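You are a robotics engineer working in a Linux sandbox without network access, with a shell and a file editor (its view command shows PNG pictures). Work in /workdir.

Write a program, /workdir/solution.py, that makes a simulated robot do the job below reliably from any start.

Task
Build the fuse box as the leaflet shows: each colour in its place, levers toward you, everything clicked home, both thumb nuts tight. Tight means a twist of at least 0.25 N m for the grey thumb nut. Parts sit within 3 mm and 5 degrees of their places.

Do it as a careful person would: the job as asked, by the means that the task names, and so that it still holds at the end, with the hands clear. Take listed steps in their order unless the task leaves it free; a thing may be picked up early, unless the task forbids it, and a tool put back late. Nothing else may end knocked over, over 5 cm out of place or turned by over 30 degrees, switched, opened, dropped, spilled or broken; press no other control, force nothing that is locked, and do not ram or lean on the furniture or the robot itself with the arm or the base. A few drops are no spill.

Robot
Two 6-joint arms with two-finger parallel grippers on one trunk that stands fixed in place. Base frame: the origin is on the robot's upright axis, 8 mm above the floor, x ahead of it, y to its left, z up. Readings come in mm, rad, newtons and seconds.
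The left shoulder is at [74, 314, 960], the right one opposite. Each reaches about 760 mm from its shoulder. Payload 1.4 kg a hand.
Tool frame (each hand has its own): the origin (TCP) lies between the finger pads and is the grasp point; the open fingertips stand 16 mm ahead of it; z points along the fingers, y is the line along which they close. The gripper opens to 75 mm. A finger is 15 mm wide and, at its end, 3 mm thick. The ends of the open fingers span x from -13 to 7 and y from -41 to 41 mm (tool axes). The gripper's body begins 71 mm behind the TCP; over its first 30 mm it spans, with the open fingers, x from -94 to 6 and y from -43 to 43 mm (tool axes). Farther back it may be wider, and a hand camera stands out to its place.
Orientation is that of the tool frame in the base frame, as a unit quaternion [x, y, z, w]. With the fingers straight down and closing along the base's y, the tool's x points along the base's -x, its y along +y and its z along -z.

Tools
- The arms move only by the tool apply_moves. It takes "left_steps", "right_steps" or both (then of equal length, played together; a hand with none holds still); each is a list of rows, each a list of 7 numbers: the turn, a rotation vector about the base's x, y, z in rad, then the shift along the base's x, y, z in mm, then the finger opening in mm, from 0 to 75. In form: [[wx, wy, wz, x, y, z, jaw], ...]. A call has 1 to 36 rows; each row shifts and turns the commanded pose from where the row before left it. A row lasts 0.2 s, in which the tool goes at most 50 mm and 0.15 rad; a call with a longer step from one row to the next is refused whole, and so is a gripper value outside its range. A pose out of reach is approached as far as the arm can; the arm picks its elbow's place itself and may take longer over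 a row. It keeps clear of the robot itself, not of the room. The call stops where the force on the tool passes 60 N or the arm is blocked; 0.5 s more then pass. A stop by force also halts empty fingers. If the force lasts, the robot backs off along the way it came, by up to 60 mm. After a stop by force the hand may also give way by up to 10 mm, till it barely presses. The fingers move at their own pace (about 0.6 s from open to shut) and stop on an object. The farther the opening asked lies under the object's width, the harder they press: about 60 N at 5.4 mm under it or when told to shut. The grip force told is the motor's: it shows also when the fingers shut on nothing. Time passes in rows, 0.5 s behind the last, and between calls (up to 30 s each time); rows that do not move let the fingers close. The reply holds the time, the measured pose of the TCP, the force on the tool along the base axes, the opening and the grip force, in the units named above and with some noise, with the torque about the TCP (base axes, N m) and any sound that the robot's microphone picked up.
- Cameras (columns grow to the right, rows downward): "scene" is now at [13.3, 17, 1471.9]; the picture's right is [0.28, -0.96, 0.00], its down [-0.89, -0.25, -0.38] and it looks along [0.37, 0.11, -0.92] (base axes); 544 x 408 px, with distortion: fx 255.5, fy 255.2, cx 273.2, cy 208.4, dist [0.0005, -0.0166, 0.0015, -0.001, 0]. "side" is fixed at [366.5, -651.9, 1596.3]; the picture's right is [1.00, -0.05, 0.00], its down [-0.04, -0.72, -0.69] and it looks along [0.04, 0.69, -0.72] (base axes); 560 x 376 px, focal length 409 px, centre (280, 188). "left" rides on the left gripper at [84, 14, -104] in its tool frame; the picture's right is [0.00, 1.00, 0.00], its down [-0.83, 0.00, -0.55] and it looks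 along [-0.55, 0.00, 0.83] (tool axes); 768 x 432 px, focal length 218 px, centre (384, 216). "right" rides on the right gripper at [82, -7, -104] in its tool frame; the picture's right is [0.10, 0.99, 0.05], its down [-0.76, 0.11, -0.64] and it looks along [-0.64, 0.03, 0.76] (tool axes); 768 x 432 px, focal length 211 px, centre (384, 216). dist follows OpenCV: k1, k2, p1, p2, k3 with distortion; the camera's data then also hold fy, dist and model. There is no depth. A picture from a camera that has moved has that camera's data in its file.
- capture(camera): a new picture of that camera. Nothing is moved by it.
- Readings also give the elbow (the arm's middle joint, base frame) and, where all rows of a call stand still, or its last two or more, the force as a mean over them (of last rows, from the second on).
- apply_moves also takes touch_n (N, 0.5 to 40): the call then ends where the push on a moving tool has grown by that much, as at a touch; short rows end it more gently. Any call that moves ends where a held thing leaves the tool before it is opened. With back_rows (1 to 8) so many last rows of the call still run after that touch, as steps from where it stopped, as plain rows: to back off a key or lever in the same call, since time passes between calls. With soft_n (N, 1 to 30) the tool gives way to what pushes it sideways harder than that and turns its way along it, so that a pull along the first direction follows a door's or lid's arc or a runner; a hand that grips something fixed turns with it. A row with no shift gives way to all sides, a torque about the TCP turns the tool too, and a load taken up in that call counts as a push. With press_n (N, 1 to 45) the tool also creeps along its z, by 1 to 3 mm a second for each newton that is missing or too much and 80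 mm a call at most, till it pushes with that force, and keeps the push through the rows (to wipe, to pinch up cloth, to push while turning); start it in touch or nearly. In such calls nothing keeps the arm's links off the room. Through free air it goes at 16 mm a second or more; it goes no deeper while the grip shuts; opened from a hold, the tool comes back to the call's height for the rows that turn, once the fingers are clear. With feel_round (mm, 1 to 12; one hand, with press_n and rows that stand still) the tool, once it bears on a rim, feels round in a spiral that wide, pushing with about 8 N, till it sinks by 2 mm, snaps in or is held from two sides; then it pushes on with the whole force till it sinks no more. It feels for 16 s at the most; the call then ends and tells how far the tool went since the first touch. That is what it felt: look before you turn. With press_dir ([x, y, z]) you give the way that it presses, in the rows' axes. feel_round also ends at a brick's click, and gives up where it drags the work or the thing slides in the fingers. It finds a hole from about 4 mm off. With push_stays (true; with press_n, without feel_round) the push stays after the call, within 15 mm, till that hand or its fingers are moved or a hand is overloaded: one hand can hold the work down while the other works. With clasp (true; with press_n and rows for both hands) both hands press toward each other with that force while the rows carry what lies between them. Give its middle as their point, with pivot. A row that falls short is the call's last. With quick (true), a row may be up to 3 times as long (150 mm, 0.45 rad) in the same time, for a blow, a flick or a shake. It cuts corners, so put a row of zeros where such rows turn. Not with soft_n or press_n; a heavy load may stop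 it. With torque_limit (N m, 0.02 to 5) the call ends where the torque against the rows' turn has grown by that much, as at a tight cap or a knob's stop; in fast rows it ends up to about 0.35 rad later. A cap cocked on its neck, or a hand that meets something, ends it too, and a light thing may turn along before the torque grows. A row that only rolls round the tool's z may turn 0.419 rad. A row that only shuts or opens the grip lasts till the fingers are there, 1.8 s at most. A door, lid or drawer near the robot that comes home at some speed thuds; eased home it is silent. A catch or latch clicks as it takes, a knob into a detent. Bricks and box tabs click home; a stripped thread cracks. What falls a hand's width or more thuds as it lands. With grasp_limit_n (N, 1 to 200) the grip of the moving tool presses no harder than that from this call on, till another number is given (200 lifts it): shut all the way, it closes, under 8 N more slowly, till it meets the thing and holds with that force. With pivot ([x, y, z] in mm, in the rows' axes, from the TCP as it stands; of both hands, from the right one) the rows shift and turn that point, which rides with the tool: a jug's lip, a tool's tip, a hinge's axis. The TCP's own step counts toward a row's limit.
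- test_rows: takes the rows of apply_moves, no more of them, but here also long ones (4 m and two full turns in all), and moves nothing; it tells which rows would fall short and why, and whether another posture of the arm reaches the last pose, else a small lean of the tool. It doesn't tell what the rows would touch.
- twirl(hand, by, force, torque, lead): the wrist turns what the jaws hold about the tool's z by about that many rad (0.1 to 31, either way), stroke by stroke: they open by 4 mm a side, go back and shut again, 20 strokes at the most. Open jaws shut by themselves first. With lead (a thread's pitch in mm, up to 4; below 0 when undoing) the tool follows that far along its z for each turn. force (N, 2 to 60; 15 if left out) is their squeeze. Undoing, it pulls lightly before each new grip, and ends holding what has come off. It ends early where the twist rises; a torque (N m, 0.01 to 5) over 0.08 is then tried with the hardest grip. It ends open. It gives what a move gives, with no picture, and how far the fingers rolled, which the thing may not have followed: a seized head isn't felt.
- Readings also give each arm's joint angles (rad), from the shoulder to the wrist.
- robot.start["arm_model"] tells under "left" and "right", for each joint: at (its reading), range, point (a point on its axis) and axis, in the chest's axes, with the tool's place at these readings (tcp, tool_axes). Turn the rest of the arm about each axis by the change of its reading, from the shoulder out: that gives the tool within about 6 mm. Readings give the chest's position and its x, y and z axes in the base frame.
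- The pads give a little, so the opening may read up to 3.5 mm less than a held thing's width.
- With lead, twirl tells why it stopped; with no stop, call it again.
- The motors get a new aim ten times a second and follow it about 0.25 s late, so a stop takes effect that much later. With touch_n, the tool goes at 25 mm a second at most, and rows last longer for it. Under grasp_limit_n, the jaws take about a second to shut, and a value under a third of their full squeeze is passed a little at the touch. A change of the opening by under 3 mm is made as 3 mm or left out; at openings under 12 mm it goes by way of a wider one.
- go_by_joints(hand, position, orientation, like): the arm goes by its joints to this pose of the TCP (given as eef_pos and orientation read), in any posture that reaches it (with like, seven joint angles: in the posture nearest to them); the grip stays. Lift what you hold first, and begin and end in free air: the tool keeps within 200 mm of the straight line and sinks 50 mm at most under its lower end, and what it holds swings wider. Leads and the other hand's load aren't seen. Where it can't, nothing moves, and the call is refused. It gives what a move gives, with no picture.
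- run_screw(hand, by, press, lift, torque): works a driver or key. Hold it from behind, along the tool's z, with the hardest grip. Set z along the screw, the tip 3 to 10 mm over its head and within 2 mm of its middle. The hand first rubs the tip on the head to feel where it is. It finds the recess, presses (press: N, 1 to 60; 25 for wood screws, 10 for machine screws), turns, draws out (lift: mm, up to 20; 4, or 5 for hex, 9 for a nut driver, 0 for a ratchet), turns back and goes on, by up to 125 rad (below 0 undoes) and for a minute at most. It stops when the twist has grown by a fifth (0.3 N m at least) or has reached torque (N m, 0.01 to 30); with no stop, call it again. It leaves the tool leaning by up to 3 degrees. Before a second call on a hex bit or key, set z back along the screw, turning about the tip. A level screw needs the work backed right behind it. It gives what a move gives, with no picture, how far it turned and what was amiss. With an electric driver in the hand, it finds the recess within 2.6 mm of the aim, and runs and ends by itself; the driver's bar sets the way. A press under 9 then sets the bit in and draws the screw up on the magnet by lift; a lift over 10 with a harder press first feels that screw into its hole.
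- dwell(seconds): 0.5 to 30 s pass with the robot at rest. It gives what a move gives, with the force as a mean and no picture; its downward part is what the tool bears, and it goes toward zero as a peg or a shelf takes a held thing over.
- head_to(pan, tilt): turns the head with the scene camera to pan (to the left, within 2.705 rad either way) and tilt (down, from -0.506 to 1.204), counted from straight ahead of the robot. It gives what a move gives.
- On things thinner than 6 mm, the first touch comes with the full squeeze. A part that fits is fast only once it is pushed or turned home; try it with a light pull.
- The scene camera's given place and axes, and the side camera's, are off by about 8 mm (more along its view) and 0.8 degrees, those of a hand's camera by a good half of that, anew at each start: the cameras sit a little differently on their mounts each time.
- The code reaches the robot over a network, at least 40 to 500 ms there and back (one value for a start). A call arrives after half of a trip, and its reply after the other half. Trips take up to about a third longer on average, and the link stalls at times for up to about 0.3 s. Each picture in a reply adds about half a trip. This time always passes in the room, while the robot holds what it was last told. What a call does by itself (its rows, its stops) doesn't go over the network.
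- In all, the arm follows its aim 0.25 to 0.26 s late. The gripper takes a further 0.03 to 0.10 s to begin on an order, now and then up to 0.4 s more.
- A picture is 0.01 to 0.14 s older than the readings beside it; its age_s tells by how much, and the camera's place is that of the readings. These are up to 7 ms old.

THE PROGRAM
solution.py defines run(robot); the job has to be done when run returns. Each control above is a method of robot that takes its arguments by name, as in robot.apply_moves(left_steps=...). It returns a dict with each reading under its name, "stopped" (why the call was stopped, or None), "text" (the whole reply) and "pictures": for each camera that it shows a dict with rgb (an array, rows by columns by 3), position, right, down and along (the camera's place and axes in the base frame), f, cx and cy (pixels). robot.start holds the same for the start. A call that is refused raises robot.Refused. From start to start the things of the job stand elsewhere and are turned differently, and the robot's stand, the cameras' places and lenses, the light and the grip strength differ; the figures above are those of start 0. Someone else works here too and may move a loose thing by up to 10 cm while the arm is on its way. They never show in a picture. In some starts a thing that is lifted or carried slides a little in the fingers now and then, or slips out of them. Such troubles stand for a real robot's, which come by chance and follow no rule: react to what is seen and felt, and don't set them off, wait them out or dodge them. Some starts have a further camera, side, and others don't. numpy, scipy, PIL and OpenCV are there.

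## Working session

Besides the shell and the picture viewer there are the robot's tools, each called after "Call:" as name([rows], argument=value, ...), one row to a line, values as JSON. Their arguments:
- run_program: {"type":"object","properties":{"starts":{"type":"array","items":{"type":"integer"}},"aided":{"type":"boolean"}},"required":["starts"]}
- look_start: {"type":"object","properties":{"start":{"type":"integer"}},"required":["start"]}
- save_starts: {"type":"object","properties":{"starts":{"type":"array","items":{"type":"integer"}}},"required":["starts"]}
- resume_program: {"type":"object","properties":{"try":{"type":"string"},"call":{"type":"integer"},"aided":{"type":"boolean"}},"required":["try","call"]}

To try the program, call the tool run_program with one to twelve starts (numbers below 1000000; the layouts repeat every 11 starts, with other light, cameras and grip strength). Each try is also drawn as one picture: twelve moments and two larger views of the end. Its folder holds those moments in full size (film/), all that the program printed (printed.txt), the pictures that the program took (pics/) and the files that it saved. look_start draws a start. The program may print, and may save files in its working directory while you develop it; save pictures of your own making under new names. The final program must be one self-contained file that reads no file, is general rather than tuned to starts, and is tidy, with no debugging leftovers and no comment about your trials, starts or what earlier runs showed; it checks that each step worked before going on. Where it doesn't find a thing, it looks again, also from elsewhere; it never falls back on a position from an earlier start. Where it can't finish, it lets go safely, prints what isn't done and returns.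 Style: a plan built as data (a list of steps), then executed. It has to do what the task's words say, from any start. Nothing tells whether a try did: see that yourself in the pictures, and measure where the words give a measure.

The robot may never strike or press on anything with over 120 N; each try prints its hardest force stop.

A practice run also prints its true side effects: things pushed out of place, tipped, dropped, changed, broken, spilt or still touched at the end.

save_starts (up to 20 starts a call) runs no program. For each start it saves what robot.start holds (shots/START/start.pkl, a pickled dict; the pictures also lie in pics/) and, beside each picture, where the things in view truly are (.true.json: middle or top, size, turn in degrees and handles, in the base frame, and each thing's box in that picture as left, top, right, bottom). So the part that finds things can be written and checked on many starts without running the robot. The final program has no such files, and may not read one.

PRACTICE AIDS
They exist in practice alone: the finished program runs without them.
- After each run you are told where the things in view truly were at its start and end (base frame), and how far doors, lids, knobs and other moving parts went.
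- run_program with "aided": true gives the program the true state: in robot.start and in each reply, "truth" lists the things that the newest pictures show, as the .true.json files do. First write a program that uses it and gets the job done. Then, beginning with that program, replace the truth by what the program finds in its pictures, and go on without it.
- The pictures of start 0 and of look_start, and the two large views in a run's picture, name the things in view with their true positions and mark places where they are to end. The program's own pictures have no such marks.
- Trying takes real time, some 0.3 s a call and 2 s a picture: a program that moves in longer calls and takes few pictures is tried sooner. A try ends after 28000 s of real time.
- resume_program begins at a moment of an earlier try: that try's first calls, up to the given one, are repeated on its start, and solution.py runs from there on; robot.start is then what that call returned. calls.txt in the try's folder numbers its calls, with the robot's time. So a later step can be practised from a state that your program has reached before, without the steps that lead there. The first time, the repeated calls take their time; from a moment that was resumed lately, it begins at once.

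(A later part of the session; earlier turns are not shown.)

```bash
cd /workdir && cat src/h_plan.py
```

```text
# --------------------------------------------------------------------------------------------
# Free space, grasps and routes
# --------------------------------------------------------------------------------------------

def skin(solids, spacing):
    """Points all over the faces of some solids."""
    points = []
    for low, high, _ in solids:
        sides = [(low[i - 1], low[i], high[i], high[i - 1]) for i in range(len(low))]
        for a, b, c, d in sides + [ring[::len(ring) // 4] for ring in (low, high)]:
            u, v = (np.linspace(0, 1, int(np.linalg.norm(ends, axis=1).max() / spacing) + 2)
                    for ends in ([b - a, c - d], [d - a, c - b]))
            u, v = u[:, None, None], v[:, None]
            points.append(((a + u * (b - a)) * (1 - v) + (d + u * (c - d)) * v).reshape(-1, 3))
    return np.unique(np.vstack(points).round(1), axis=0).astype(np.float32)


@cache
def hand_points():
    """Groups of points on a shut hand: where, how they move with the opening, and which margins they want."""
    body = palm_model(0)[2:] + [block((68, 97), 24, (-122, -88), 'hand'), drum(-44, 0, 42, (-205, -130), 'hand', 8)]
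    groups = [(skin(fingers_model(0, [0]), 3), 0.5, (0, 1, 2)), (skin(fingers_model(0, [1]), 5), 0.5, (0, 1, 2)),
              (skin(fingers_model(0, [2, 3]), 10), 0.5, (2, 3, 3)), (skin(body, 16), 0, (3, 4, 4))]
    return [(points.T, np.sign(points[:, 1]) * np.float32(rate), margins) for points, rate, margins in groups]


class Relief:
    """The heights of some items over a grid of 1 mm, grown by each of several margins (aside, up)."""
    MARGINS = ((1, 0), (2, 0), (4, 0), (8, 8), (16, 16))

    def __init__(self, items, frame):
        self.into = inv(frame)
        corners = np.vstack([apply(self.into @ T, shape.corners) for shape, T in items])
        self.into = shift(*(20 - np.floor(corners.min(0)[:2])), 0) @ self.into
        heights = np.full((np.ptp(corners, axis=0)[:2] + 42).astype(int), -1e4, np.float32)
        for shape, T in items:
            corners, planes = apply(self.into @ T, shape.corners), shape.planes @ inv(self.into @ T)
            for s in range(len(shape.solids)):
                self._raise(heights, corners[slice(*shape.first_corner[s:s + 2])],
                            planes[slice(*shape.first_face[s:s + 2])])
        self.grown = [cv2.dilate(heights, np.ones((2 * aside + 1,) * 2, np.uint8)) + up for aside, up in self.MARGINS]

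    @staticmethod
    def _raise(heights, corners, planes):
        (x0, y0, _), (x1, y1, _) = corners.min(0).astype(int), corners.max(0).astype(int) + 2
        x, y = np.ogrid[x0:x1, y0:y1]
        outline = cv2.convexHull(corners[:, :2].astype(np.float32))[:, 0]
        top = np.full((x1 - x0, y1 - y0), corners[:, 2].max(), np.float32)
        for a, b, c, d in planes[planes[:, 2] > 0.2]:
            np.minimum(top, -a / c * x - (b * y + d) / c, out=top)
        for (ax, ay), (bx, by) in zip(outline, np.roll(outline, -1, 0)):
            top[(bx - ax) * (y - ay) < (by - ay) * (x - ax)] = -1e4
        np.maximum(heights[x0:x1, y0:y1], top, out=heights[x0:x1, y0:y1])

    def _over(self, points, margins):
        """For each margin, the heights over it of points given by pose, axis and point."""
        rows, columns = self.grown[0].shape
        x, y = (np.clip(points[:, k] + 0.5, 0, top - 1).astype(np.int32) for k, top in enumerate((rows, columns)))
        cell = x * columns + y
        return [points[:, 2] - self.grown[m].take(cell) for m in margins]

    def over(self, poses, points, margin):
        M = self.into @ poses
        return self._over(M[:, :3, :3] @ points.T + M[:, :3, 3:], [margin])[0]

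    def cost(self, poses, openings, least=0):
        """How tight it is for a hand at each pose: zero if it is well clear, infinite if it would touch."""
        M, openings = (self.into @ poses)[:, :3].astype(np.float32), np.broadcast_to(np.float32(openings), len(poses))
        cost = np.zeros(len(poses))
        for points, rate, margins in hand_points():
            left = np.flatnonzero(np.isfinite(cost))
            places = M[left, :, :3] @ points + M[left, :, 3:] + (M[left, :, 1] * openings[left, None])[..., None] * rate
            touch, tight, near = (h.min(1) for h in self._over(places, [max(m, least) for m in margins]))
            cost[left] += np.where(touch < 0, np.inf, 1.5 * (tight < 0) + 0.7 * (near < 0))
        return cost


TIP = 14.8
PAD = np.array([[-5.9, TIP], [5.8, TIP], [7.6, 1.8], [-17.5, 1.8]])     # its outline in the tool's x and z
PAD_MIDDLE = np.array([-1.5, 0, 8.5])


class Grasps:
    """The ways to hold a kind of part: tool poses in its frame, with widths, openings and costs."""

    def __init__(self, kind, scale):
        self.shape = Shape(kind.solids, scale)
        found = [grasp for patch in kind.patches for grasp in self._on_patch(patch, scale)]
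        self.poses, self.widths, self.slants, self.costs = map(np.array, zip(*found))
        self.openings = np.maximum(self.widths + 9, 15)
        self.points = self.poses[:, :3] @ [*PAD_MIDDLE, 1]
        self.costs += kind.heft * np.linalg.norm(self.points - self.shape.middle, axis=1)

    @staticmethod
    def _on_patch(patch, scale):
        ranges = np.array([span(patch.x), span(patch.y), span(patch.z)]) * scale
        axis = 'xyz'.index(patch.axis)
        plane, width = [(axis + 1) % 3, (axis + 2) % 3], np.ptp(ranges[axis])
        pad = np.mgrid[-17:8, -0.5:TIP:1].reshape(2, -1).T
        pad = pad[(pad[:, 0] > 0.9 * pad[:, 1] - 19.1) & (pad[:, 0] < 7.9 - 0.14 * pad[:, 1])]
        sizes = np.ptp(ranges[plane], axis=1)
        enough = min(70, 0.25 * sizes.prod(), 5 * sizes.min())
        for angle, sign in itertools.product(np.arange(24) * 15 * DEG, (-1, 1)):
            y, z = sign * np.eye(3)[axis], [np.cos(angle), np.sin(angle)] @ np.eye(3)[plane]
            R = np.c_[np.cross(y, z), y, z]
            choices = []
            for k in plane:
                size, ahead = np.ptp(ranges[k]), np.sign(z[k])
                count = 1 if size < 36 else 3 if size < 90 else 7
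                spots = ranges[k].mean() + (np.arange(count) - count // 2) * (size - 16) / max(count - 1, 1)
                choices.append(list(spots - R[k] @ PAD_MIDDLE))
                if size < 36 and abs(z[k]) > 0.2:
                    lead = (ahead * PAD @ R[k, ::2]).max()
                    depths = [size - 0.7, size - 2.5] if size < 15 else [7, 11, 15]
                    choices[-1] += [ranges[k].mean() + ahead * (depth - size / 2 - lead) for depth in depths]
            for place in itertools.product(*choices):
                on = pad @ R[plane][:, ::2].T + place
                on = on[((on > ranges[plane, 0]) & (on < ranges[plane, 1])).all(1)]
                if len(on) >= enough:
                    G = pose(R, ranges.mean(1))
                    G[plane, 3] = place
                    yield G, width, patch.slant, patch.cost + 150 / len(on)

    @cache
    def _open(self, up):
        R = pose(Rotation.align_vectors([UP], [up])[0].as_matrix())
        return np.isfinite(Relief([(self.shape, R)], np.eye(4)).cost(R @ self.poses, self.openings))

    def open_at(self, T):
        """Which grasps can be reached from above, as far as the part itself goes, when it has this pose."""
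        k = np.argmax(abs(T[2, :3]))
        return self._open(tuple(np.eye(3)[k] * np.sign(T[2, k]))) & (self.poses[:, :3, 2] @ T[2, :3] < -0.2)


@cache
def grasps_of(kind, scale):
    return Grasps(KINDS[kind], scale)


def sits_well(world, part):
    """Whether a part sits in the fingers about as its grasp has it."""
    pads = shift(PAD_MIDDLE)
    distance, angle = apart(inv(part.rel) @ pads, grasps_of(part.kind, world.scale).poses[part.grasp] @ pads)
    return distance < 4 and angle < 7


def raised(T, height):
    return shift(0, 0, height) @ T


def reach_cost(hand, poses):
    q, margin = hand.reach(poses)
    return np.where((margin > 3) & (np.sin(q[..., 4]) > 0.3), 10 / np.maximum(margin, 3), np.inf)


BALLS = np.array([[-2, 0, 5, 16], [-12, 0, -18, 26], [-25, 0, -45, 40], [-43, 0, -80, 66], [-44, 0, -160, 55],
                  [82, 0, -104, 32]], float)     # centres and radii of balls that hold a hand


def hands_gap(first, second):
    """About the least distance between two hands, for each pair of their poses."""
    a, b = ((T[:, :3, :3] @ BALLS[:, :3].T + T[:, :3, 3:]).transpose(2, 0, 1) for T in (first, second))
    return np.min([cdist(a[i], b[j]) - BALLS[i, 3] - BALLS[j, 3] for i, j in np.ndindex(len(a), len(b))], axis=0)


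@dataclass
class Leg:
    """One action on a part's way: 'pick', 'lay', 'pass' or 'fit'."""
    action: str
    pose: np.ndarray = None     # of the part; for 'fit' it is counted from the part's place
    hand: Hand = None           # the hand that takes it
    grasp: int = None
    slant: float = 0.0
    cost: float = 0.0
    then: 'Leg' = None          # what follows if the part comes to sit in the fingers as meant


class Route:
    """Finds the next leg for a part.  A hold is a hand and a grasp; costs are arrays over all holds."""
    LAY, PASS = 6.0, 14.0

    def __init__(self, world, part, goal, shunned):
        self.world, self.part, self.goal, self.kind = world, part, goal, KINDS[part.kind]
        self.grasps, self.hands = grasps_of(part.kind, world.scale), list(world.hands.values())
        self.relief, self.poses = world.relief([part]), self.grasps.poses.copy()
        self.taking = self.grasps.costs + np.zeros((2, 1))
        for hand, grasp in shunned:
            self.taking[self.hands.index(hand)] += 4 * np.exp(-self.unlike(self.poses[grasp]) / 15)
        self.held = None
        if part.parent in self.hands:
            self.held = self.hands.index(part.parent), part.grasp
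            if not sits_well(world, part):
                self.poses[part.grasp] = inv(part.rel)

    def unlike(self, G):
        return np.linalg.norm((self.poses - G)[:, :3] * [30, 30, 30, 1], axis=(1, 2))

    def at(self, T, relief, tools=None):
        """The cost of each hold when the part has this pose."""
        cost, some = np.full((2, len(self.poses)), np.inf), self.grasps.open_at(T)
        tools = T @ self.poses if tools is None else tools
        if self.held:
            own = tools[self.held[1]]
            some[self.held[1]] = own[2, 2] < -0.1 and abs(own[2, 1]) < 0.45
        some = np.flatnonzero(some)
        for i, hand in enumerate(self.hands):
            cost[i, some] = np.maximum(reach_cost(hand, tools[some]), reach_cost(hand, raised(tools[some], 35)))
        if relief:
            some = np.flatnonzero(np.isfinite(cost).any(0))
            cost[:, some] += np.maximum(relief.cost(tools[some], self.grasps.openings[some]),
                                        relief.cost(tools[some], self.grasps.widths[some]))
        return cost + 1.5 * (1 + tools[:, 2, 2])

    def pick_ups(self):
        """The ways to take the part from where it lies: its pose (or a twin), a slant, and the costs."""
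        ways = []
        for twin, slant in itertools.product(self.kind.twins, (0, -10, 10, -20, 20)):
            if abs(slant) <= self.grasps.slants.max():
                T = self.part.pose @ twin
                tools = off_ground(self.world, slanted(T, self.poses, slant), self.grasps.openings)
                cost = self.at(T, self.relief, tools) + np.where(abs(slant) <= self.grasps.slants, slant ** 2 / 40, np.inf)
                ways.append((T, slant, cost))
        return ways

    def lay_bys(self):
        """Poses on free level ground where the part could be laid to be taken anew, with rough costs."""
        shape, board = self.part.shape, self.world.board.pose
        spots = np.mgrid[250:520:20, -460:461:20, 0:1].reshape(3, -1).T.astype(float)
        spots[:, 2] = self.world.ground(spots)[0]
        ring = skin([drum(0, 0, min(shape.radius, 60) + 45, (22, 23), 'hand', 8)], 25)
        poses = np.tile(np.eye(4), (len(spots), 1, 1))
        poses[:, :3, 3] = spots
        crowded, found = 90 * (self.relief.over(poses, ring + 8 * UP, 4).min(1) < 0), []
        for rest in self.kind.lays or self.kind.rests:
            rest = rest @ shift(-shape.middle)
            x, y, z = apply(rest, shape.corners).max(0)
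            foot, rest = skin([block(x, y, (0, 0), 'hand')], 12), raised(rest, z)
            floor = Relief([(Shape([block(30, 30, (-1, 0), 'wood')], 9), np.eye(4))], np.eye(4))
            low = floor.cost(rest @ self.poses, self.grasps.openings)
            for heading in range(0, 360, 30):
                poses[:, :3, :3] = (board @ turn('z', heading))[:3, :3]
                level = self.relief.over(poses, foot, 3).min(1) > -9
                borne = self.relief.over(poses, foot * 0.9, 0).max(1) < 1
                for anchor in ([350, 0], [360, 220], [360, -220]):
                    cost = np.where(level & borne, np.linalg.norm(spots[:, :2] - anchor, axis=1) + crowded, np.inf)
                    if np.isfinite(cost.min()):
                        T = poses[np.argmin(cost)] @ rest
                        found.append((T, self.at(T, None) + low))
        return found

    def passes(self, givers, value):
        """For the holds in `givers`: the cost onward if the other hand takes the part in the air, and how."""
        air = np.tile(shift(400, 0, self.world.board.pose[2, 3] + 190), (500, 1, 1))
        air[:, :3, :3] = Rotation.random(len(air), random_state=0).as_matrix()
        air = air @ shift(-self.part.shape.middle)
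        cost, legs = np.full(value.shape, np.inf), {}
        for i, j in ((0, 1), (1, 0)):
            onward = value[j] + self.taking[j]
            gives, takes = np.flatnonzero(givers[i]), np.argsort(onward)[:min(300, np.isfinite(onward).sum())]
            if not len(gives) or not len(takes):
                continue
            ease = []
            for hand, some in ((self.hands[i], gives), (self.hands[j], takes)):
                tools = air[:, None] @ self.poses[some]
                inward = -np.sign(ROOT[hand.side][1]) * tools[..., 1, 2]
                ease.append((reach_cost(hand, tools) < 0.4) & (tools[..., 2, 2] < -0.15) & (inward > 0.1))
            common, room = ease[0].T.astype(np.float32) @ ease[1], hands_gap(self.poses[gives], self.poses[takes])
            total = np.where((common > 0) & (room > 3), onward[takes] + 15 / np.maximum(room, 3) + 2 / (common + 1), np.inf)
            for a, b in enumerate(total.argmin(1)):
                cost[i, gives[a]] = total[a, b] + self.PASS
                legs[i, gives[a]] = Leg('pass', air[np.argmax(ease[0][:, a] & ease[1][:, b])], self.hands[j], takes[b])
        return cost, legs

    def next_leg(self):
        pick_ups = [] if self.held else self.pick_ups()
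        start = np.min([cost + self.taking for *_, cost in pick_ups] + [self.taking + np.inf], axis=0)
        if self.held:
            start[self.held] = 0
        off_middle = np.linalg.norm((self.grasps.points - self.part.shape.middle)[:, :2], axis=1)
        ends = np.array([self.at(self.goal @ twin, self.relief) for twin in self.kind.twins])
        ends += 0.03 * (off_middle - off_middle.min()) + 2 * (1 + self.poses[:, 2, 2])
        value = ends.min(0)
        stages = [(value, lambda hold: Leg('fit', self.kind.twins[ends[:, hold[0], hold[1]].argmin()]))]
        if (start + value).min() > start.min() + value.min() + self.LAY or not np.isfinite((start + value).min()):
            stages += self.detours(start, value)
        value, leg_for = min(stages, key=lambda stage: (start + stage[0]).min())
        hold = np.unravel_index(np.argmin(start + value), value.shape)
        if not np.isfinite(start[hold] + value[hold]):
            return None
        if self.held:
            leg = leg_for(hold)
        else:
            T, slant, _ = min(pick_ups, key=lambda way: way[2][hold])
            leg = Leg('pick', T, self.hands[hold[0]], hold[1], slant, then=leg_for(hold))
        leg.cost = start[hold] + value[hold]
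        return leg

    def detours(self, start, direct):
        """The costs onward with ever more changes of hold, each with a function that tells the first of them."""
        poses, costs = map(np.array, zip(*self.lay_bys()))
        checked, stages = set(), []

        def lay(value):
            while True:
                onward = (costs + value + self.taking).min((1, 2)) + self.LAY
                total = costs + onward[:, None, None]
                best = np.argmin((total + start).min((1, 2)))
                if best in checked:
                    stages.append((total.min(0), lambda hold: Leg('lay', poses[total[:, hold[0], hold[1]].argmin()])))
                    return np.minimum(value, total.min(0))
                checked.add(best)
                costs[best] = self.at(poses[best], self.relief)

        once = lay(direct)
        value = lay(once)
        if (start + value).min() > start.min() + direct.min() + self.PASS + self.LAY:
            givers = np.isfinite(start) | np.isfinite(costs).any(0) & (self.taking < self.taking.min() + 5)
            cost, legs = self.passes(givers & (once > direct.min() + self.PASS), once)
            stages.append((cost, lambda hold: legs[hold]))
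            lay(lay(np.minimum(value, cost)))
        return stages


def slanted(T, grasps, slant):
    """Tool poses for grasps on a part at T, swung about a line through the pads along the part's length."""
    tools, R = T @ grasps, spin(T[:3, 0] * slant * DEG)
    pads = tools[..., :3, :] @ [*PAD_MIDDLE, 1]
    tools[..., :3, :3] = R @ tools[..., :3, :3]
    tools[..., :3, 3] = pads - tools[..., :3, :3] @ PAD_MIDDLE
    return tools


def off_ground(world, tools, openings):
    """The tool poses, raised a little where the fingertips would scrape."""
    tools, cant = tools.copy(), abs(tools[:, 2, 1])
    tips = tools[:, 2, 3] + (tools[:, 2, :3:2] @ PAD.T).min(1) - cant * (openings / 2 + 3.4)
    tools[:, 2, 3] += np.clip(world.ground(tools[:, :3] @ [0, 0, TIP, 1])[0] + 0.2 - tips, 0, 1.5 + 12 * cant)
    return tools
```

```bash
cd /workdir && cat src/e_arm.py src/c2_kinds.py dev/mock.py dev/runmock.py
```

```text
# --------------------------------------------------------------------------------------------
# The arms' geometry
# --------------------------------------------------------------------------------------------

SIDES = ('left', 'right')
ROOT = {'left': np.array([60, 300, 959.9]), 'right': np.array([60, -300, 959.9])}
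UPPER, FORE, BEND, LINK = 264.0, np.hypot(60, 245), np.arctan2(60, 245), 74.0
WRIST = np.array([-44.0, 0.0, -166.3])      # the wrist's centre in the tool frame
LOWEST = np.array([-2.58, -1.535, 0.035, -1.535, 0.035, -2.059])
HIGHEST = np.array([2.58, 2.059, 3.054, 1.535, 3.106, 2.059])
GIVE = np.array([0.17, 0.16, 0.15, 2.5, 4.5, 4.5]) * DEG      # how far each motor yields to 1 N m
RESERVE = 10.0      # of the reach stays unused, because a straight arm strays from its readings
STRETCHED = np.array([0, 1.0, 1.2, 0.6, 1.57, 0])     # a usual posture at work


def dot(a, b):
    return (a * b).sum(-1)


def joints(side, T, bends=0):
    """The joint angles for tool poses, and how far (about mm) these lie within the arm's reach."""
    x, z = T[..., :3, 0], T[..., :3, 2]
    wrist = T[..., :3, 3] + T[..., :3, :3] @ WRIST - ROOT[side]
    out = unit(wrist * [1, 1, 0])
    lean = np.arctan2(dot(z, out), z[..., 2]) % (2 * np.pi)
    r, h = dot(wrist, out) - 20 - LINK * np.sin(lean), wrist[..., 2] - LINK * np.cos(lean)
    elbow = np.arccos(np.clip((r * r + h * h - UPPER ** 2 - FORE ** 2) / (2 * UPPER * FORE), -1, 1))
    shoulder = np.arctan2(r, h) - np.arctan2(FORE * np.sin(elbow), UPPER + FORE * np.cos(elbow))
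    hinge = np.cos(lean)[..., None] * out - np.sin(lean)[..., None] * UP
    q = np.stack([np.arctan2(out[..., 1], out[..., 0]), shoulder, elbow + BEND, lean - shoulder - elbow - BEND,
                  np.arccos(np.clip(dot(z, np.cross(UP, out)), -1, 1)),
                  np.arctan2(dot(np.cross(hinge, x), z), dot(hinge, x))], -1) - bends
    return q, np.minimum(UPPER + FORE - RESERVE - np.hypot(r, h), 150 * np.minimum(q - LOWEST, HIGHEST - q).min(-1))


def linkage(side, q):
    """For joint angles: the tool's pose, and a point on each joint's axis and that axis."""
    q = np.moveaxis(np.asarray(q, float), -1, 0)[..., None]
    out = np.concatenate([np.cos(q[0]), np.sin(q[0]), 0 * q[0]], -1)
    across = np.cross(UP, out)

    def toward(angle):
        return np.sin(angle) * out + np.cos(angle) * UP

    lean = q[1] + q[2] + q[3]
    shoulder = ROOT[side] + 20 * out
    elbow = shoulder + UPPER * toward(q[1])
    fore = elbow + FORE * toward(q[1] + q[2] - BEND)
    wrist = fore + LINK * toward(lean)
    hinge = toward(lean + np.pi / 2)
    z = np.sin(q[4]) * toward(lean) + np.cos(q[4]) * across
    x = np.cos(q[5]) * hinge + np.sin(q[5]) * np.cross(z, hinge)
    T = np.zeros(out.shape[:-1] + (4, 4))
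    T[..., :3, :3], T[..., 3, 3] = np.stack([x, np.cross(z, x), z], -1), 1
    T[..., :3, 3] = wrist - T[..., :3, :3] @ WRIST
    points = np.stack([ROOT[side] + 0 * out, shoulder, elbow, fore, wrist, wrist], -2)
    return T, points, np.stack([UP + 0 * out, across, across, across, hinge, z], -2)


def torques(side, q):
    """About the torque of the arm's own weight on each joint, in N m."""
    T, points, axes = linkage(side, q)
    masses = [(1.2, 1, points[1:3].mean(0)), (0.9, 2, points[2:4].mean(0)), (0.5, 3, points[3:5].mean(0)),
              (0.75, 5, apply(T, [-40, 0, -105]))]
    return sum(dot(axes, np.cross(centre - points, -UP)) * kg * 0.00981 * (np.arange(6) <= last)
               for kg, last, centre in masses)


def leverage(side, q, point):
    """The torque on each joint (N m) for 1 N along each axis, at a point of the tool."""
    T, points, axes = linkage(side, q)
    return np.cross(axes, apply(T, point) - points) / 1000


def braced(side, aim, force, point):
    """The aim with which the arm stays where it is under a force at a point of the tool."""
    q = joints(side, shift(-0.3 * force * UP) @ aim)[0]
    return linkage(side, np.clip(q - GIVE * (leverage(side, q, point) @ force), LOWEST + 0.01, HIGHEST - 0.01))[0]


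@dataclass
class Patch:
    """A box on a part whose two sides along `axis` can be pinched."""
    axis: str
    x: object
    y: object
    z: object
    cost: float = 0.0
    slant: float = 0.0      # degrees by which the closing line may be off that axis at first


@dataclass
class Kind:
    solids: list
    count: int = 1
    paints: tuple = ()      # the colours that it is sought by
    rests: tuple = ()       # the ways in which it can lie, upright first
    twins: tuple = ()       # the turns that leave it as it was
    patches: tuple = ()
    heft: float = 0.01      # cost for each mm that it is held off its middle
    lays: tuple = ()        # the ways in which it is safely laid down, if not all of them

    @cached_property
    def look_alikes(self):
        """The turns about its middle that change it, but leave it in about the same space."""
        shape, found = Shape(self.solids), [np.eye(4)]
        size = shape.high - shape.low
        for R in Rotation.create_group('O').as_matrix():
            known = any(np.allclose((T @ twin)[:3, :3], R, atol=1e-6) for T in found for twin in self.twins)
            if not known and abs(abs(R @ size) - size).max() < 14:
                found.append(shift(shape.middle) @ pose(R) @ shift(-shape.middle))
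        return found[1:]


UPRIGHT = (np.eye(4),)
HALF_TURN = UPRIGHT + (turn('z', 180),)
ROLLED = UPRIGHT + (turn('x', 90), turn('x', 180))


def device_kind(solids, count, paint, half):
    patches = [Patch('y', half, 21.6, (42.6, 64)), Patch('x', half, 21.6, (40, 64), 0.5),
               Patch('x', half, 43.5, (5, 42.6), 1)]
    patches += [Patch('z', half, (k * 21.6, k * 43.5), (0, 42.6), 1) for k in (-1, 1)]
    return Kind(solids, count, (paint,), UPRIGHT + (turn('y', 90), turn('y', -90)), UPRIGHT, patches, 0.02)


def busbar_kind(colour):
    teeth = np.arange(-4, 5) * PITCH
    patches = [Patch('y', 78.1, 2.8, (0, 11), 0, 20)]
    patches += [Patch('z', (x - 6, x + 6), 2.8, (-7.7, 11), 1, 10) for x in teeth[[0, 1, 7, 8]]]
    patches += [Patch('x', (x - 2.7, x + PITCH + 2.7), 2.75, (-9, 0), 4) for x in teeth[[0, 3, 7]]]
    return Kind(busbar_model(colour), 1, (colour,), ROLLED, HALF_TURN, patches, lays=(turn('x', 90), turn('x', -90)))


KINDS = {
    'board': Kind(board_model()),
    'base': Kind(base_model()),
    'cover': Kind(cover_model(), 1, ('white',), UPRIGHT, UPRIGHT,
                  [Patch('x', (k * 108.8, k * 119.4), (-37.4, 13.3), (42.9, 57)) for k in (-1, 1)], 0.03),
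    'strip': Kind(strip_model(), 1, ('red', 'yellow'), ROLLED[:2] + (turn('x', -90),), UPRIGHT,
                  [Patch('y', 95.7, 7.7, (0, 9.8)), Patch('y', 95.7, 7.7, (3, 9.8)), Patch('z', 95.7, 7.7, (0, 9.8))]),
    **{colour: device_kind(breaker_model(colour, top), ROW.count(colour), colour, 8.35)
       for colour, top in dict(blue=69.6, red=70.6, yellow=68.6, green=67.6, orange=66.7).items()},
    'blue busbar': busbar_kind('blue'),
    'brown busbar': busbar_kind('brown'),
    'earth bar': Kind(earth_model(), 1, ('fir',), ROLLED, HALF_TURN,
                      [Patch('y', 53, 5.5, (0, 10.7)), Patch('z', 48.4, 5.5, (0, 15))]),
    'grommet': Kind(grommet_model(), 2, ('black',), ROLLED[:2],
                    HALF_TURN + tuple(shift(0, 0, 16.2) @ turn(axis, 180) for axis in 'xy'),
                    [Patch(axis, 17.2, 5.6, (0, 16.2), cost) for axis, cost in dict(y=0, x=1.5, z=1).items()]),
    'switch': device_kind(switch_model(), 1, 'white', 17),
    'nut': Kind(nut_model(), 2, ('slate',), ROLLED[::2], tuple(turn('z', a) for a in range(0, 360, 30)),
                [Patch('y', 7, 13, (6.3, 17))], 0.1),
}
class Mock:
    class Refused(Exception): pass
    def __init__(s,st,layout):
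        s.start=dict(shot(st)); s.rng=np.random.default_rng(st); s.calls=0; s.pics=0; s.clock=0
        s.aim={h:reading_pose(s.start,h) for h in SIDES}; s.at=dict(s.aim); s.w={h:75. for h in SIDES}; s.held={h:None for h in SIDES}
        s.mount={h:inv(s.aim[h])@View(s.start['pictures'][h]).told for h in SIDES}
        s.scale,s.B=layout['scale'],layout['board']; s.sh={k:Shape(KINDS[k].solids,s.scale) for k in KINDS}
        s.things=[[k,T.copy()] for k,T in layout['parts']]
        s.fixed=[(s.sh['board'],s.B),(s.sh['base'],s.B),(Shape(table_model()),s.B),(Shape(leaflet_model(208,'white')),s.B@layout.get('leaflet',shift(-45,240,TABLE_Z)))]
    def true(s,h):
        a=Arm(None,h); a.read(joints(h,s.at[h])[0]); return a.pose
    def reply(s,text=''):
        r=dict(stopped=None,text=text,clock=s.clock,pictures={})
        for h in SIDES:
            r.update({h+'_eef_pos':s.at[h][:3,3].round(1),h+'_orientation':Rotation.from_matrix(s.at[h][:3,:3]).as_quat().round(3),h+'_gripper_width':s.w[h],h+'_wrist_force':np.zeros(3),h+'_mean force':np.zeros(3),h+'_ft_torque':np.zeros(3),h+'_grasp_force':0})
        return r
    def head_to(s,**k): return s.reply()
    def apply_moves(s,left_steps=None,right_steps=None,**kw):
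        s.calls+=1; text=''
        for h,rows in zip(SIDES,(left_steps,right_steps)):
            if not rows: continue
            assert len(rows)<=36; s.clock+=.2*len(rows)+.7; moved=False
            for r in rows:
                r=np.array(r); assert np.linalg.norm(r[:3])<=.15 and np.linalg.norm(r[3:6])<=50 and 0<=r[6]<=75,r
                s.aim[h]=nudge(s.aim[h],np.roll(r[:6],3)); moved|=abs(r[:6]).max()>1e-6
                if joints(h,s.aim[h])[1]<-1: text='out of reach'
            if moved: s.at[h]=nudge(s.aim[h],s.rng.normal(size=6)*spread(.4,.12))
            jaw=rows[-1][6]; T=s.true(h)
            if s.held[h]:
                s.held[h][0][1]=T@s.held[h][1]
                if jaw>s.w[h]: s.held[h]=None; s.w[h]=jaw
            else:
                if jaw<s.w[h]:
                    g=np.mgrid[-6:7:1.5,-s.w[h]/2:s.w[h]/2:.2,2:15:.7].reshape(3,-1).T
                    for t in s.things:
                        if np.linalg.norm(t[1][:3,3]-T[:3,3])>160: continue
                        m=s.sh[t[0]].depth(apply(inv(t[1])@T,g))>0
                        if m.any():
                            rel=inv(T)@t[1]; k=abs(rel[1,:3]).argmax(); c=g[m].mean(0)
                            if t[0]!='nut': rel=shift(c)@pose(Rotation.align_vectors([[0,1,0]],[rel[:3,k]*np.sign(rel[1,k])])[0].as_matrix())@shift(-c)@rel
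                            y=g[s.sh[t[0]].depth(apply(inv(rel),g))>0,1]; rel=shift(0,-(y.max()+y.min())/2,0)@rel
                            s.held[h]=(t,rel); t[1]=T@rel; jaw=np.ptp(y); break
                s.w[h]=jaw
        for t in s.things:
            for step in PLAN:
                S=s.B@shift(np.array(step.place)*s.scale); d=(inv(S)@t[1])[:3]@[*s.sh[t[0]].middle,1]-s.sh[t[0]].middle
                if step.kind==t[0] and np.linalg.norm(d[:2])<3:
                    if step.snaps and d[2]<1.5 and len(t)<3: t.append(1); text='heard: snap'
                    if not any(x and x[0] is t for x in s.held.values()): t[1]=raised(t[1],-d[2])
        r=s.reply(text)
        if 'torque_limit' in kw:
            s.strokes=getattr(s,'strokes',0)+1
            if s.strokes%3==0: r['stopped']='torque'
        if kw.get('grasp_limit_n'): s.hard=kw['grasp_limit_n']==200
        for h in SIDES:
            if getattr(s,'hard',0) and s.held[h] and s.held[h][0][0]=='nut' and not kw: r[h+'_ft_torque']=np.array([0,0,.5])
        return r
    def capture(s,camera):
        s.pics+=1; p=dict(s.start['pictures'][camera]); p['dist']=None; v=View(p)
        if camera in SIDES:
            P=s.at[camera]@s.mount[camera]; p.update(position=P[:3,3],right=P[:3,0],down=P[:3,1],along=P[:3,2]); v.pose=s.true(camera)@s.mount[camera]
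        items=s.fixed+[(s.sh[k],T) for k,T,*_ in s.things]+[(Shape(fingers_model(s.w[h],range(3))+palm_model(s.w[h])),s.true(h)) for h in SIDES]
        p['rgb']=np.clip(Drawing(v,items).rgb,0,255).astype(np.uint8)
        return dict(stopped=None,text='',pictures={camera:p})
"""runmock.py SV first last : runs PLAN[first:last] on a mock, earlier parts placed"""
exec(open('/workdir/dev/lib.py').read()); exec(open('/workdir/dev/mock.py').read()); exec(open('/workdir/dev/trace.py').read())
def mockup(a,first):
    F0=load_state(open(f'/workdir/dev/sv/{a}.ck','rb').read()); W0=F0.world; st=int(a.split('_')[1])
    M=Mock(st%11,dict(scale=W0.scale,board=W0.board.pose,parts=[],leaflet=W0.leaflet_rel)); F=Fitter(M); W=F.world
    W.correct(np.r_[W0.scale-1,np.zeros(STATES-1)]); W.put(W.board,W0.board.pose,None,spread(0,0)); W.put(W.base,W0.board.pose,W.board,spread(0,0)); W.doubt(); W.cov*=.02; W.fix_scale(); W.leaflet_rel=W0.leaflet_rel
    for p,q in zip(W.parts,W0.parts):
        if q.rel is not None: W.put(p,q.pose,W.board,spread(1,1))
    for step in PLAN[:first]:
        p=[p for p in W.parts if p.kind==step.kind and p not in F.fitted][0]; F.fitted[p]=step; W.put(p,F.seat(step),W.base,spread(.3,.3))
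    M.things=[[p.kind,p.pose.copy()]+[1]*(p in F.fitted) for p in W.parts if p.rel is not None]
    return F,M
if __name__=='__main__':
  first,last=map(int,sys.argv[1:3])
  for a in sys.argv[3:]:
    F,M=mockup(a,first); t=time.time()
    for step in PLAN[first:last]:
        if not F.bring(step): print('FAILED',step.kind)
    print('start',a,'calls',M.calls,'pics',M.pics,'time',round(time.time()-t),flush=True)
```

```bash
cd /workdir && cat src/g_world.py dev/trace.py; (timeout 280 python3 dev/runmock.py 12 19 14_8 > /tmp/m8.txt 2>&1 & timeout 280 python3 dev/runmock.py 12 19 13_6 > /tmp/m6.txt 2>&1; wait); wc /tmp/m8.txt /tmp/m6.txt
```

```text
# --------------------------------------------------------------------------------------------
# What is where: one Kalman filter over the arms' errors and the poses of all things
# --------------------------------------------------------------------------------------------

STATES = 1 + 6 * 32     # the kit's scale, then blocks of six numbers


def spread(mm, degrees, level=1.0):
    """Six standard deviations.  A small `level` is for a thing that stays flat on what bears it."""
    return np.array([mm, mm, mm * level, degrees * DEG * level, degrees * DEG * level, degrees * DEG])


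class Frame:
    """An uncertain pose, kept relative to whatever carries it."""

    def __init__(self, slot, parent=None, rel=None):
        self.slot, self.parent, self.rel = slot, parent, rel

    @property
    def pose(self):
        return self.parent.pose @ self.rel if self.parent else self.rel

    def motion(self):
        """How each state moves this frame."""
        J = self.parent.motion() if self.parent else np.zeros((6, STATES))
        J[:, self.slot] += screws(self.pose)
        return J

    def correct(self, change):
        if self.rel is not None:
            self.rel = self.rel @ twist(change[self.slot])


class Thing(Frame):
    """A frame with a shape.  `shown` edge points were looked for last, and the share `support` found."""

    def __init__(self, slot, kind, shape):
        super().__init__(slot)
        self.kind, self.shape, self.shown, self.support = kind, shape, 0, 0.0
        self.last_place = self.grasp = None

    @property
    def centre(self):
        return apply(self.pose, self.shape.middle)

    @property
    def seen(self):
        return self.shown >= 12 and self.support >= 0.16


class Arm:
    """An arm whose joints truly stand off their readings, by an offset and by sagging."""

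    def __init__(self, slot, side):
        self.slot, self.side = slot, side
        self.errors = np.r_[np.zeros(6), 0, 0.08, 0, 0.32, 0.15, 0] * DEG
        self.q = self.pose = self.screws = None

    def bends(self, q):
        return self.errors[:6] + self.errors[6:] * torques(self.side, q)

    def read(self, q):
        self.q = q
        self.pose, points, axes = linkage(self.side, q + self.bends(q))
        self.screws = np.c_[np.cross(points, axes), axes].T

    def motion(self):
        J = np.zeros((6, STATES))
        J[:, self.slot] = np.c_[self.screws, self.screws * torques(self.side, self.q)]
        return J

    def correct(self, change):
        self.errors = self.errors + change[self.slot]
        self.read(self.q)


class Hand(Frame):
    """The true tool frame of an arm, with its camera and its fingers."""

    def __init__(self, world, side, start):
        super().__init__(world.claim(), Arm(world.claim(12), side), np.eye(4))
        self.side, self.arm, self.width = side, self.parent, None
        self.mount = inv(reading_pose(start, side)) @ View(start['pictures'][side]).told
        self.camera = Frame(world.claim(), self, self.mount)
        self.fingers = Thing(world.claim(), 'fingers', None)
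        self.fingers.parent, self.fingers.rel = self, np.eye(4)
        self.gain, self.palette = np.ones(3, np.float32), np.array(list(PAINTS.values()), np.float32)
        self.read(start)
        self.looked_from, self.aim, self.jaw = self.arm.q, reading_pose(start, side), 75.0

    def read(self, reading):
        self.arm.read(joints(self.side, reading_pose(reading, self.side))[0])
        self.open_to(reading[self.side + '_gripper_width'])
        self.force = np.array(reading.get(self.side + '_mean force', reading[self.side + '_wrist_force']))
        self.torque = np.array(reading[self.side + '_ft_torque'])

    def open_to(self, width):
        if self.width is None or abs(width - self.width) > 0.05:
            self.width = width
            self.fingers.shape, self.palm = Shape(fingers_model(width, range(3))), Shape(palm_model(width))

    def reach(self, T):
        """The joint readings that put the tool truly at these poses, and the margin of reach."""
        if T.ndim > 2:
            return joints(self.side, T, self.arm.bends(STRETCHED))
        T = T @ inv(self.rel)
        return joints(self.side, T, self.arm.bends(joints(self.side, T, self.arm.bends(self.arm.q))[0]))

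    def items(self):
        return [(self.fingers.shape, self.pose), (self.palm, self.pose)]


def reading_pose(reading, side):
    return pose(Rotation.from_quat(reading[side + '_orientation']).as_matrix(), reading[side + '_eef_pos'])


class World:
    def __init__(self, start):
        self.scale, self.cov, self.claimed = 1.0, np.zeros((STATES, STATES)), 1
        self.hands = {side: Hand(self, side, start) for side in SIDES}
        self.chance = np.random.default_rng(0)
        self.table, self.trunk = Shape(table_model()), Shape(trunk_model())
        self.leaflet, self.leaflet_rel = Shape(leaflet_model(230, 'unknown')), shift(-45, 238, TABLE_Z)
        self.things = [Thing(self.claim(), name, Shape(kind.solids))
                       for name, kind in KINDS.items() for _ in range(kind.count)]
        self.board, self.base, *self.parts = self.things

    def claim(self, count=6):
        self.claimed += count
        return slice(self.claimed - count, self.claimed)

    def doubt(self):
        """Keeps the estimates of the arms, the board and the base, but trusts them no more than at first."""
        deviations = np.zeros(STATES)
        deviations[0] = 0.03
        for hand in self.hands.values():
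            deviations[hand.arm.slot] = np.array([2, 1, 1, 2.5, 2, 2.5, 0, 0.04, 0.08, 0.1, 0.3, 0]) * DEG
            deviations[hand.camera.slot] = spread(3.5, 0.5)
        deviations[self.board.slot] = spread(20, 3) * [1, 1, 0.6, 0, 0, 1]
        deviations[self.base.slot] = spread(1.5, 1, 0.05)
        self.cov = np.diag(deviations ** 2)

    def known(self):
        return [thing for thing in self.things if thing.rel is not None]

    def kit_shapes(self):
        return [self.base.shape, self.board.shape, self.table]

    def scenery(self):
        return [(self.table, self.board.pose), (self.leaflet, self.board.pose @ self.leaflet_rel)]

    def held_by(self, hand):
        return next((part for part in self.known() if part.parent is hand), None)

    def items(self, without=()):
        """What stands and lies about, as shapes with poses."""
        resting = [thing for thing in self.known() if thing not in without and not isinstance(thing.parent, Hand)]
        return [(thing.shape, thing.pose) for thing in resting] + self.scenery()

    def moving_items(self):
        held = [part for part in self.known() if isinstance(part.parent, Hand)]
        return [(part.shape, part.pose) for part in held] + [item for hand in self.hands.values() for item in hand.items()]

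    def relief(self, without=(), extra=()):
        return Relief(self.items(without) + [(self.trunk, np.eye(4)), *extra], self.board.pose @ turn('z', rotvec(self.base.rel)[2] / DEG))

    def ground(self, points):
        """The height of the board or table under points, and whether they are over the open table."""
        x, y, _ = apply(inv(self.board.pose), points).T / self.scale
        on_board = (abs(x) < BOARD_X) & (y > BOARD_Y[0]) & (y < BOARD_Y[1])
        level = self.board.pose[2, 3] + np.where(on_board, BOARD_Z * self.scale, TABLE_Z)
        return level, (x > -620) & (x < 560) & (y > -330) & (y < np.where(abs(x + 45) < 245, 255, 330))

    def put(self, thing, T, parent, deviations, about=None):
        """Gives a thing a new pose and carrier (T None: it is lost)."""
        thing.parent, thing.rel = parent, T if T is None or parent is None else inv(parent.pose) @ T
        self.cov[thing.slot] = self.cov[:, thing.slot] = 0
        if T is not None:
            self.loosen(thing, deviations, about)

    def loosen(self, frame, deviations, about=None):
        """Allows for a motion along and about the axes of `about` (by default upright, at its centre)."""
        A = screws(inv(frame.pose) @ (shift(frame.centre) if about is None else about)) * deviations
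        self.cov[frame.slot, frame.slot] += A @ A.T

    def relative_motion(self, frame, other):
        return screws(inv(frame.pose)) @ (frame.motion() - other.motion())

    def correct(self, change):
        for hand in self.hands.values():
            for frame in (hand.arm, hand, hand.camera):
                frame.correct(change)
        for thing in self.things:
            thing.correct(change)
        if change[0]:
            self.scale *= 1 + change[0]
            for thing in self.things:
                thing.shape = Shape(KINDS[thing.kind].solids, self.scale)

    def fix_scale(self):
        self.cov -= np.outer(self.cov[0], self.cov[0]) / self.cov[0, 0]
        self.cov[0] = self.cov[:, 0] = 0

    def enter(self, hand, view):
        """Puts the hand where it took the view.  What is unexplained of its pose fades as it moves."""
        hand.arm.read(joints(hand.side, view.told @ inv(hand.mount))[0])
        for each in self.hands.values():
            keep = 0.95 * np.exp(-np.linalg.norm(each.arm.q - each.looked_from) / 0.6)
            each.rel, each.looked_from = twist(keep * gap(np.eye(4), each.rel)), each.arm.q
            self.cov[each.slot] *= keep
            self.cov[:, each.slot] *= keep
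            self.loosen(each, spread(0.6, 0.2) * np.sqrt(1 - keep ** 2), each.pose @ shift(WRIST))
        view.pose = hand.camera.pose

    def assume(self, hand, thing, T):
        """Shifts the estimates so that the hand's camera has the thing about where T appears now."""
        J = self.relative_motion(thing, hand.camera)
        S = J @ self.cov @ J.T + np.diag(spread(3, 3, 5) ** 2)
        self.correct(self.cov @ J.T @ np.linalg.solve(S, gap(np.eye(4), inv(thing.pose) @ T)))

    def catch_up(self, hand, view, thing):
        """Follows a thing that has slid, on what bears it or between the fingers.  Tells whether it has."""
        others = [item for item in self.items() + self.moving_items() if item[0] is not thing.shape]
        if isinstance(thing.parent, Hand):
            about, steps = thing.parent.pose @ shift(PAD_MIDDLE), np.array([10, 0, 10, 0, 25 * DEG, 0])
        else:
            about, steps = shift(thing.centre), np.array([16, 16, 0, 0, 0, 14 / thing.shape.radius])

        def edges(T, reach):
            item = thing.shape, T
            return Edges(Drawing(view, [item] + others, view.window([item], 8)), 0, reach)

        def fitted(T, rounds):
            for size, reach in rounds:
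                found = edges(T, reach)
                if len(found.points) < 20:
                    return T, 0.0
                T = T @ twist(found.likeliest(T, (screws(inv(T) @ about) * steps * size)[:, steps > 0]))
            A = screws(inv(T) @ about) * spread(1.2, 1.2)
            return T, adjust([[edges(T, 3)]], [T], np.zeros(6), A @ A.T)[2][0]

        (near, stayed), (far, slid) = fitted(thing.pose, [(0.12, 4)]), fitted(thing.pose, [(1, 28), (0.3, 10)])
        if slid < max(1.15 * stayed + 0.02, 0.22) or max(apart(near, far)) < 1.5:
            return False
        thing.rel = inv(thing.parent.pose) @ far
        self.loosen(thing, steps * 0.15, about)
        return True

    def observe(self, hand, view):
        """Fits everything that the view shows to its edges, and corrects the estimates by that."""
        moved, things = np.zeros(STATES), [hand.fingers] + self.known()
        others = [(hand.palm, hand.pose)] + self.scenery()
        others += [item for other in self.hands.values() if other is not hand for item in other.items()]
        for limit in (12, 10, 8, 6, 4, 3):
            view.pose, others[0] = hand.camera.pose, (hand.palm, hand.pose)
            drawing = Drawing(view, [(thing.shape, thing.pose) for thing in things] + others)
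            sights = {thing: self._sight(hand, thing, drawing, i, limit) for i, thing in enumerate(things)}
            used = [thing for thing in things if thing.shown >= 12]
            while used:
                J = np.vstack([sights[thing][0] for thing in used])
                S = J @ self.cov @ J.T + np.diag(np.tile(spread(0.2, 0.15) ** 2, len(used)))
                x, information, support = adjust([[sights[t][1]] for t in used], [t.pose for t in used], -J @ moved, S)
                for thing, share in zip(used, support):
                    thing.support = share
                if all(thing.seen for thing in used) or abs(x).max() > 8:
                    break
                used = [thing for thing in used if thing.seen]
            if not used:
                self.correct(-moved)
                break
            change = self.cov @ J.T @ np.linalg.solve(S, x + J @ moved) - moved
            self.correct(change)
            moved += change
            if abs(x.reshape(-1, 6) * [1, 1, 1, 50, 50, 50]).max() < 1.2:
                break
        if used:
            gain = J.T @ information @ np.linalg.solve(np.eye(len(S)) + S @ information, J)
            self.cov -= self.cov @ (gain + gain.T) / 2 @ self.cov
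        view.pose, view.own = hand.camera.pose, self.moving_items()

    def _sight(self, hand, thing, drawing, index, limit):
        """How the states move a thing in the picture, and its edges, sought as far off as it may be."""
        J = self.relative_motion(thing, hand.camera)
        eye = apply(inv(thing.pose), drawing.view.pose[:3, 3])
        if thing is not hand.fingers:
            J[:3, 0] = eye
        variance = np.diag(J @ self.cov @ J.T)
        doubt = np.sqrt(variance[:3].max() + variance[3:].max() * min(thing.shape.radius, 150) ** 2)
        edges = Edges(drawing, index, int(np.clip(2 + 2.5 * doubt * drawing.view.f / np.linalg.norm(eye), 3, limit)))
        thing.shown, thing.support = len(edges.points), 0.0
        return J, edges

import time as _time
_TR = [None]
def log(*a):
    if _TR[0] is None: print(*a, flush=True)
    else: _TR[0].write(' '.join(map(str, a)) + '\n'); _TR[0].flush()
def _kit(W,T): return inv(W.base.pose)@T
def _fmt(T): return f"{T[:3,3].round(1).tolist()} {np.degrees(rotvec(T)).round(1).tolist()}".replace(', ',',')
def _trace():
    def wrap(name):
        f=getattr(Fitter,name)
        def g(self,part,leg,*a):
            W=self.world; s=f"[{getattr(self.robot,'n',0)}] {part.kind} {name} c{leg.cost:.1f}"
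            if leg.hand and leg.grasp is not None:
                G=grasps_of(part.kind,W.scale).poses[leg.grasp]; s+=f" {leg.hand.side[0]} at{(G@[*PAD_MIDDLE,1])[:3].round().astype(int).tolist()} y{'xyz'[abs(G[:3,1]).argmax()]} z{G[:3,2].round(1).tolist()} sl{leg.slant} lean{np.degrees(np.arccos(-(leg.pose@G)[2,2])):.0f}"
            if name in('lay','drag'): s+=f" {leg.pose[:2,3].round().tolist()}"
            log(s.replace(', ',',')); r=f(self,part,leg,*a)
            if name=='fit' and part.rel is not None:
                D=min((inv(self.seat(a[0]))@part.pose@t for t in KINDS[part.kind].twins),key=lambda D:apart(D,np.eye(4))[1]); log('   off',_fmt(D),f'sup {part.support:.2f} base',_fmt(W.base.rel))
            return r
        setattr(Fitter,name,g)
    for n in ('pick','lay','hand_over','fit','drag'):
        if hasattr(Fitter,n): wrap(n)
_trace()
  44  347 2571 /tmp/m8.txt
  64  506 3321 /tmp/m6.txt
 108  853 5892 total
```

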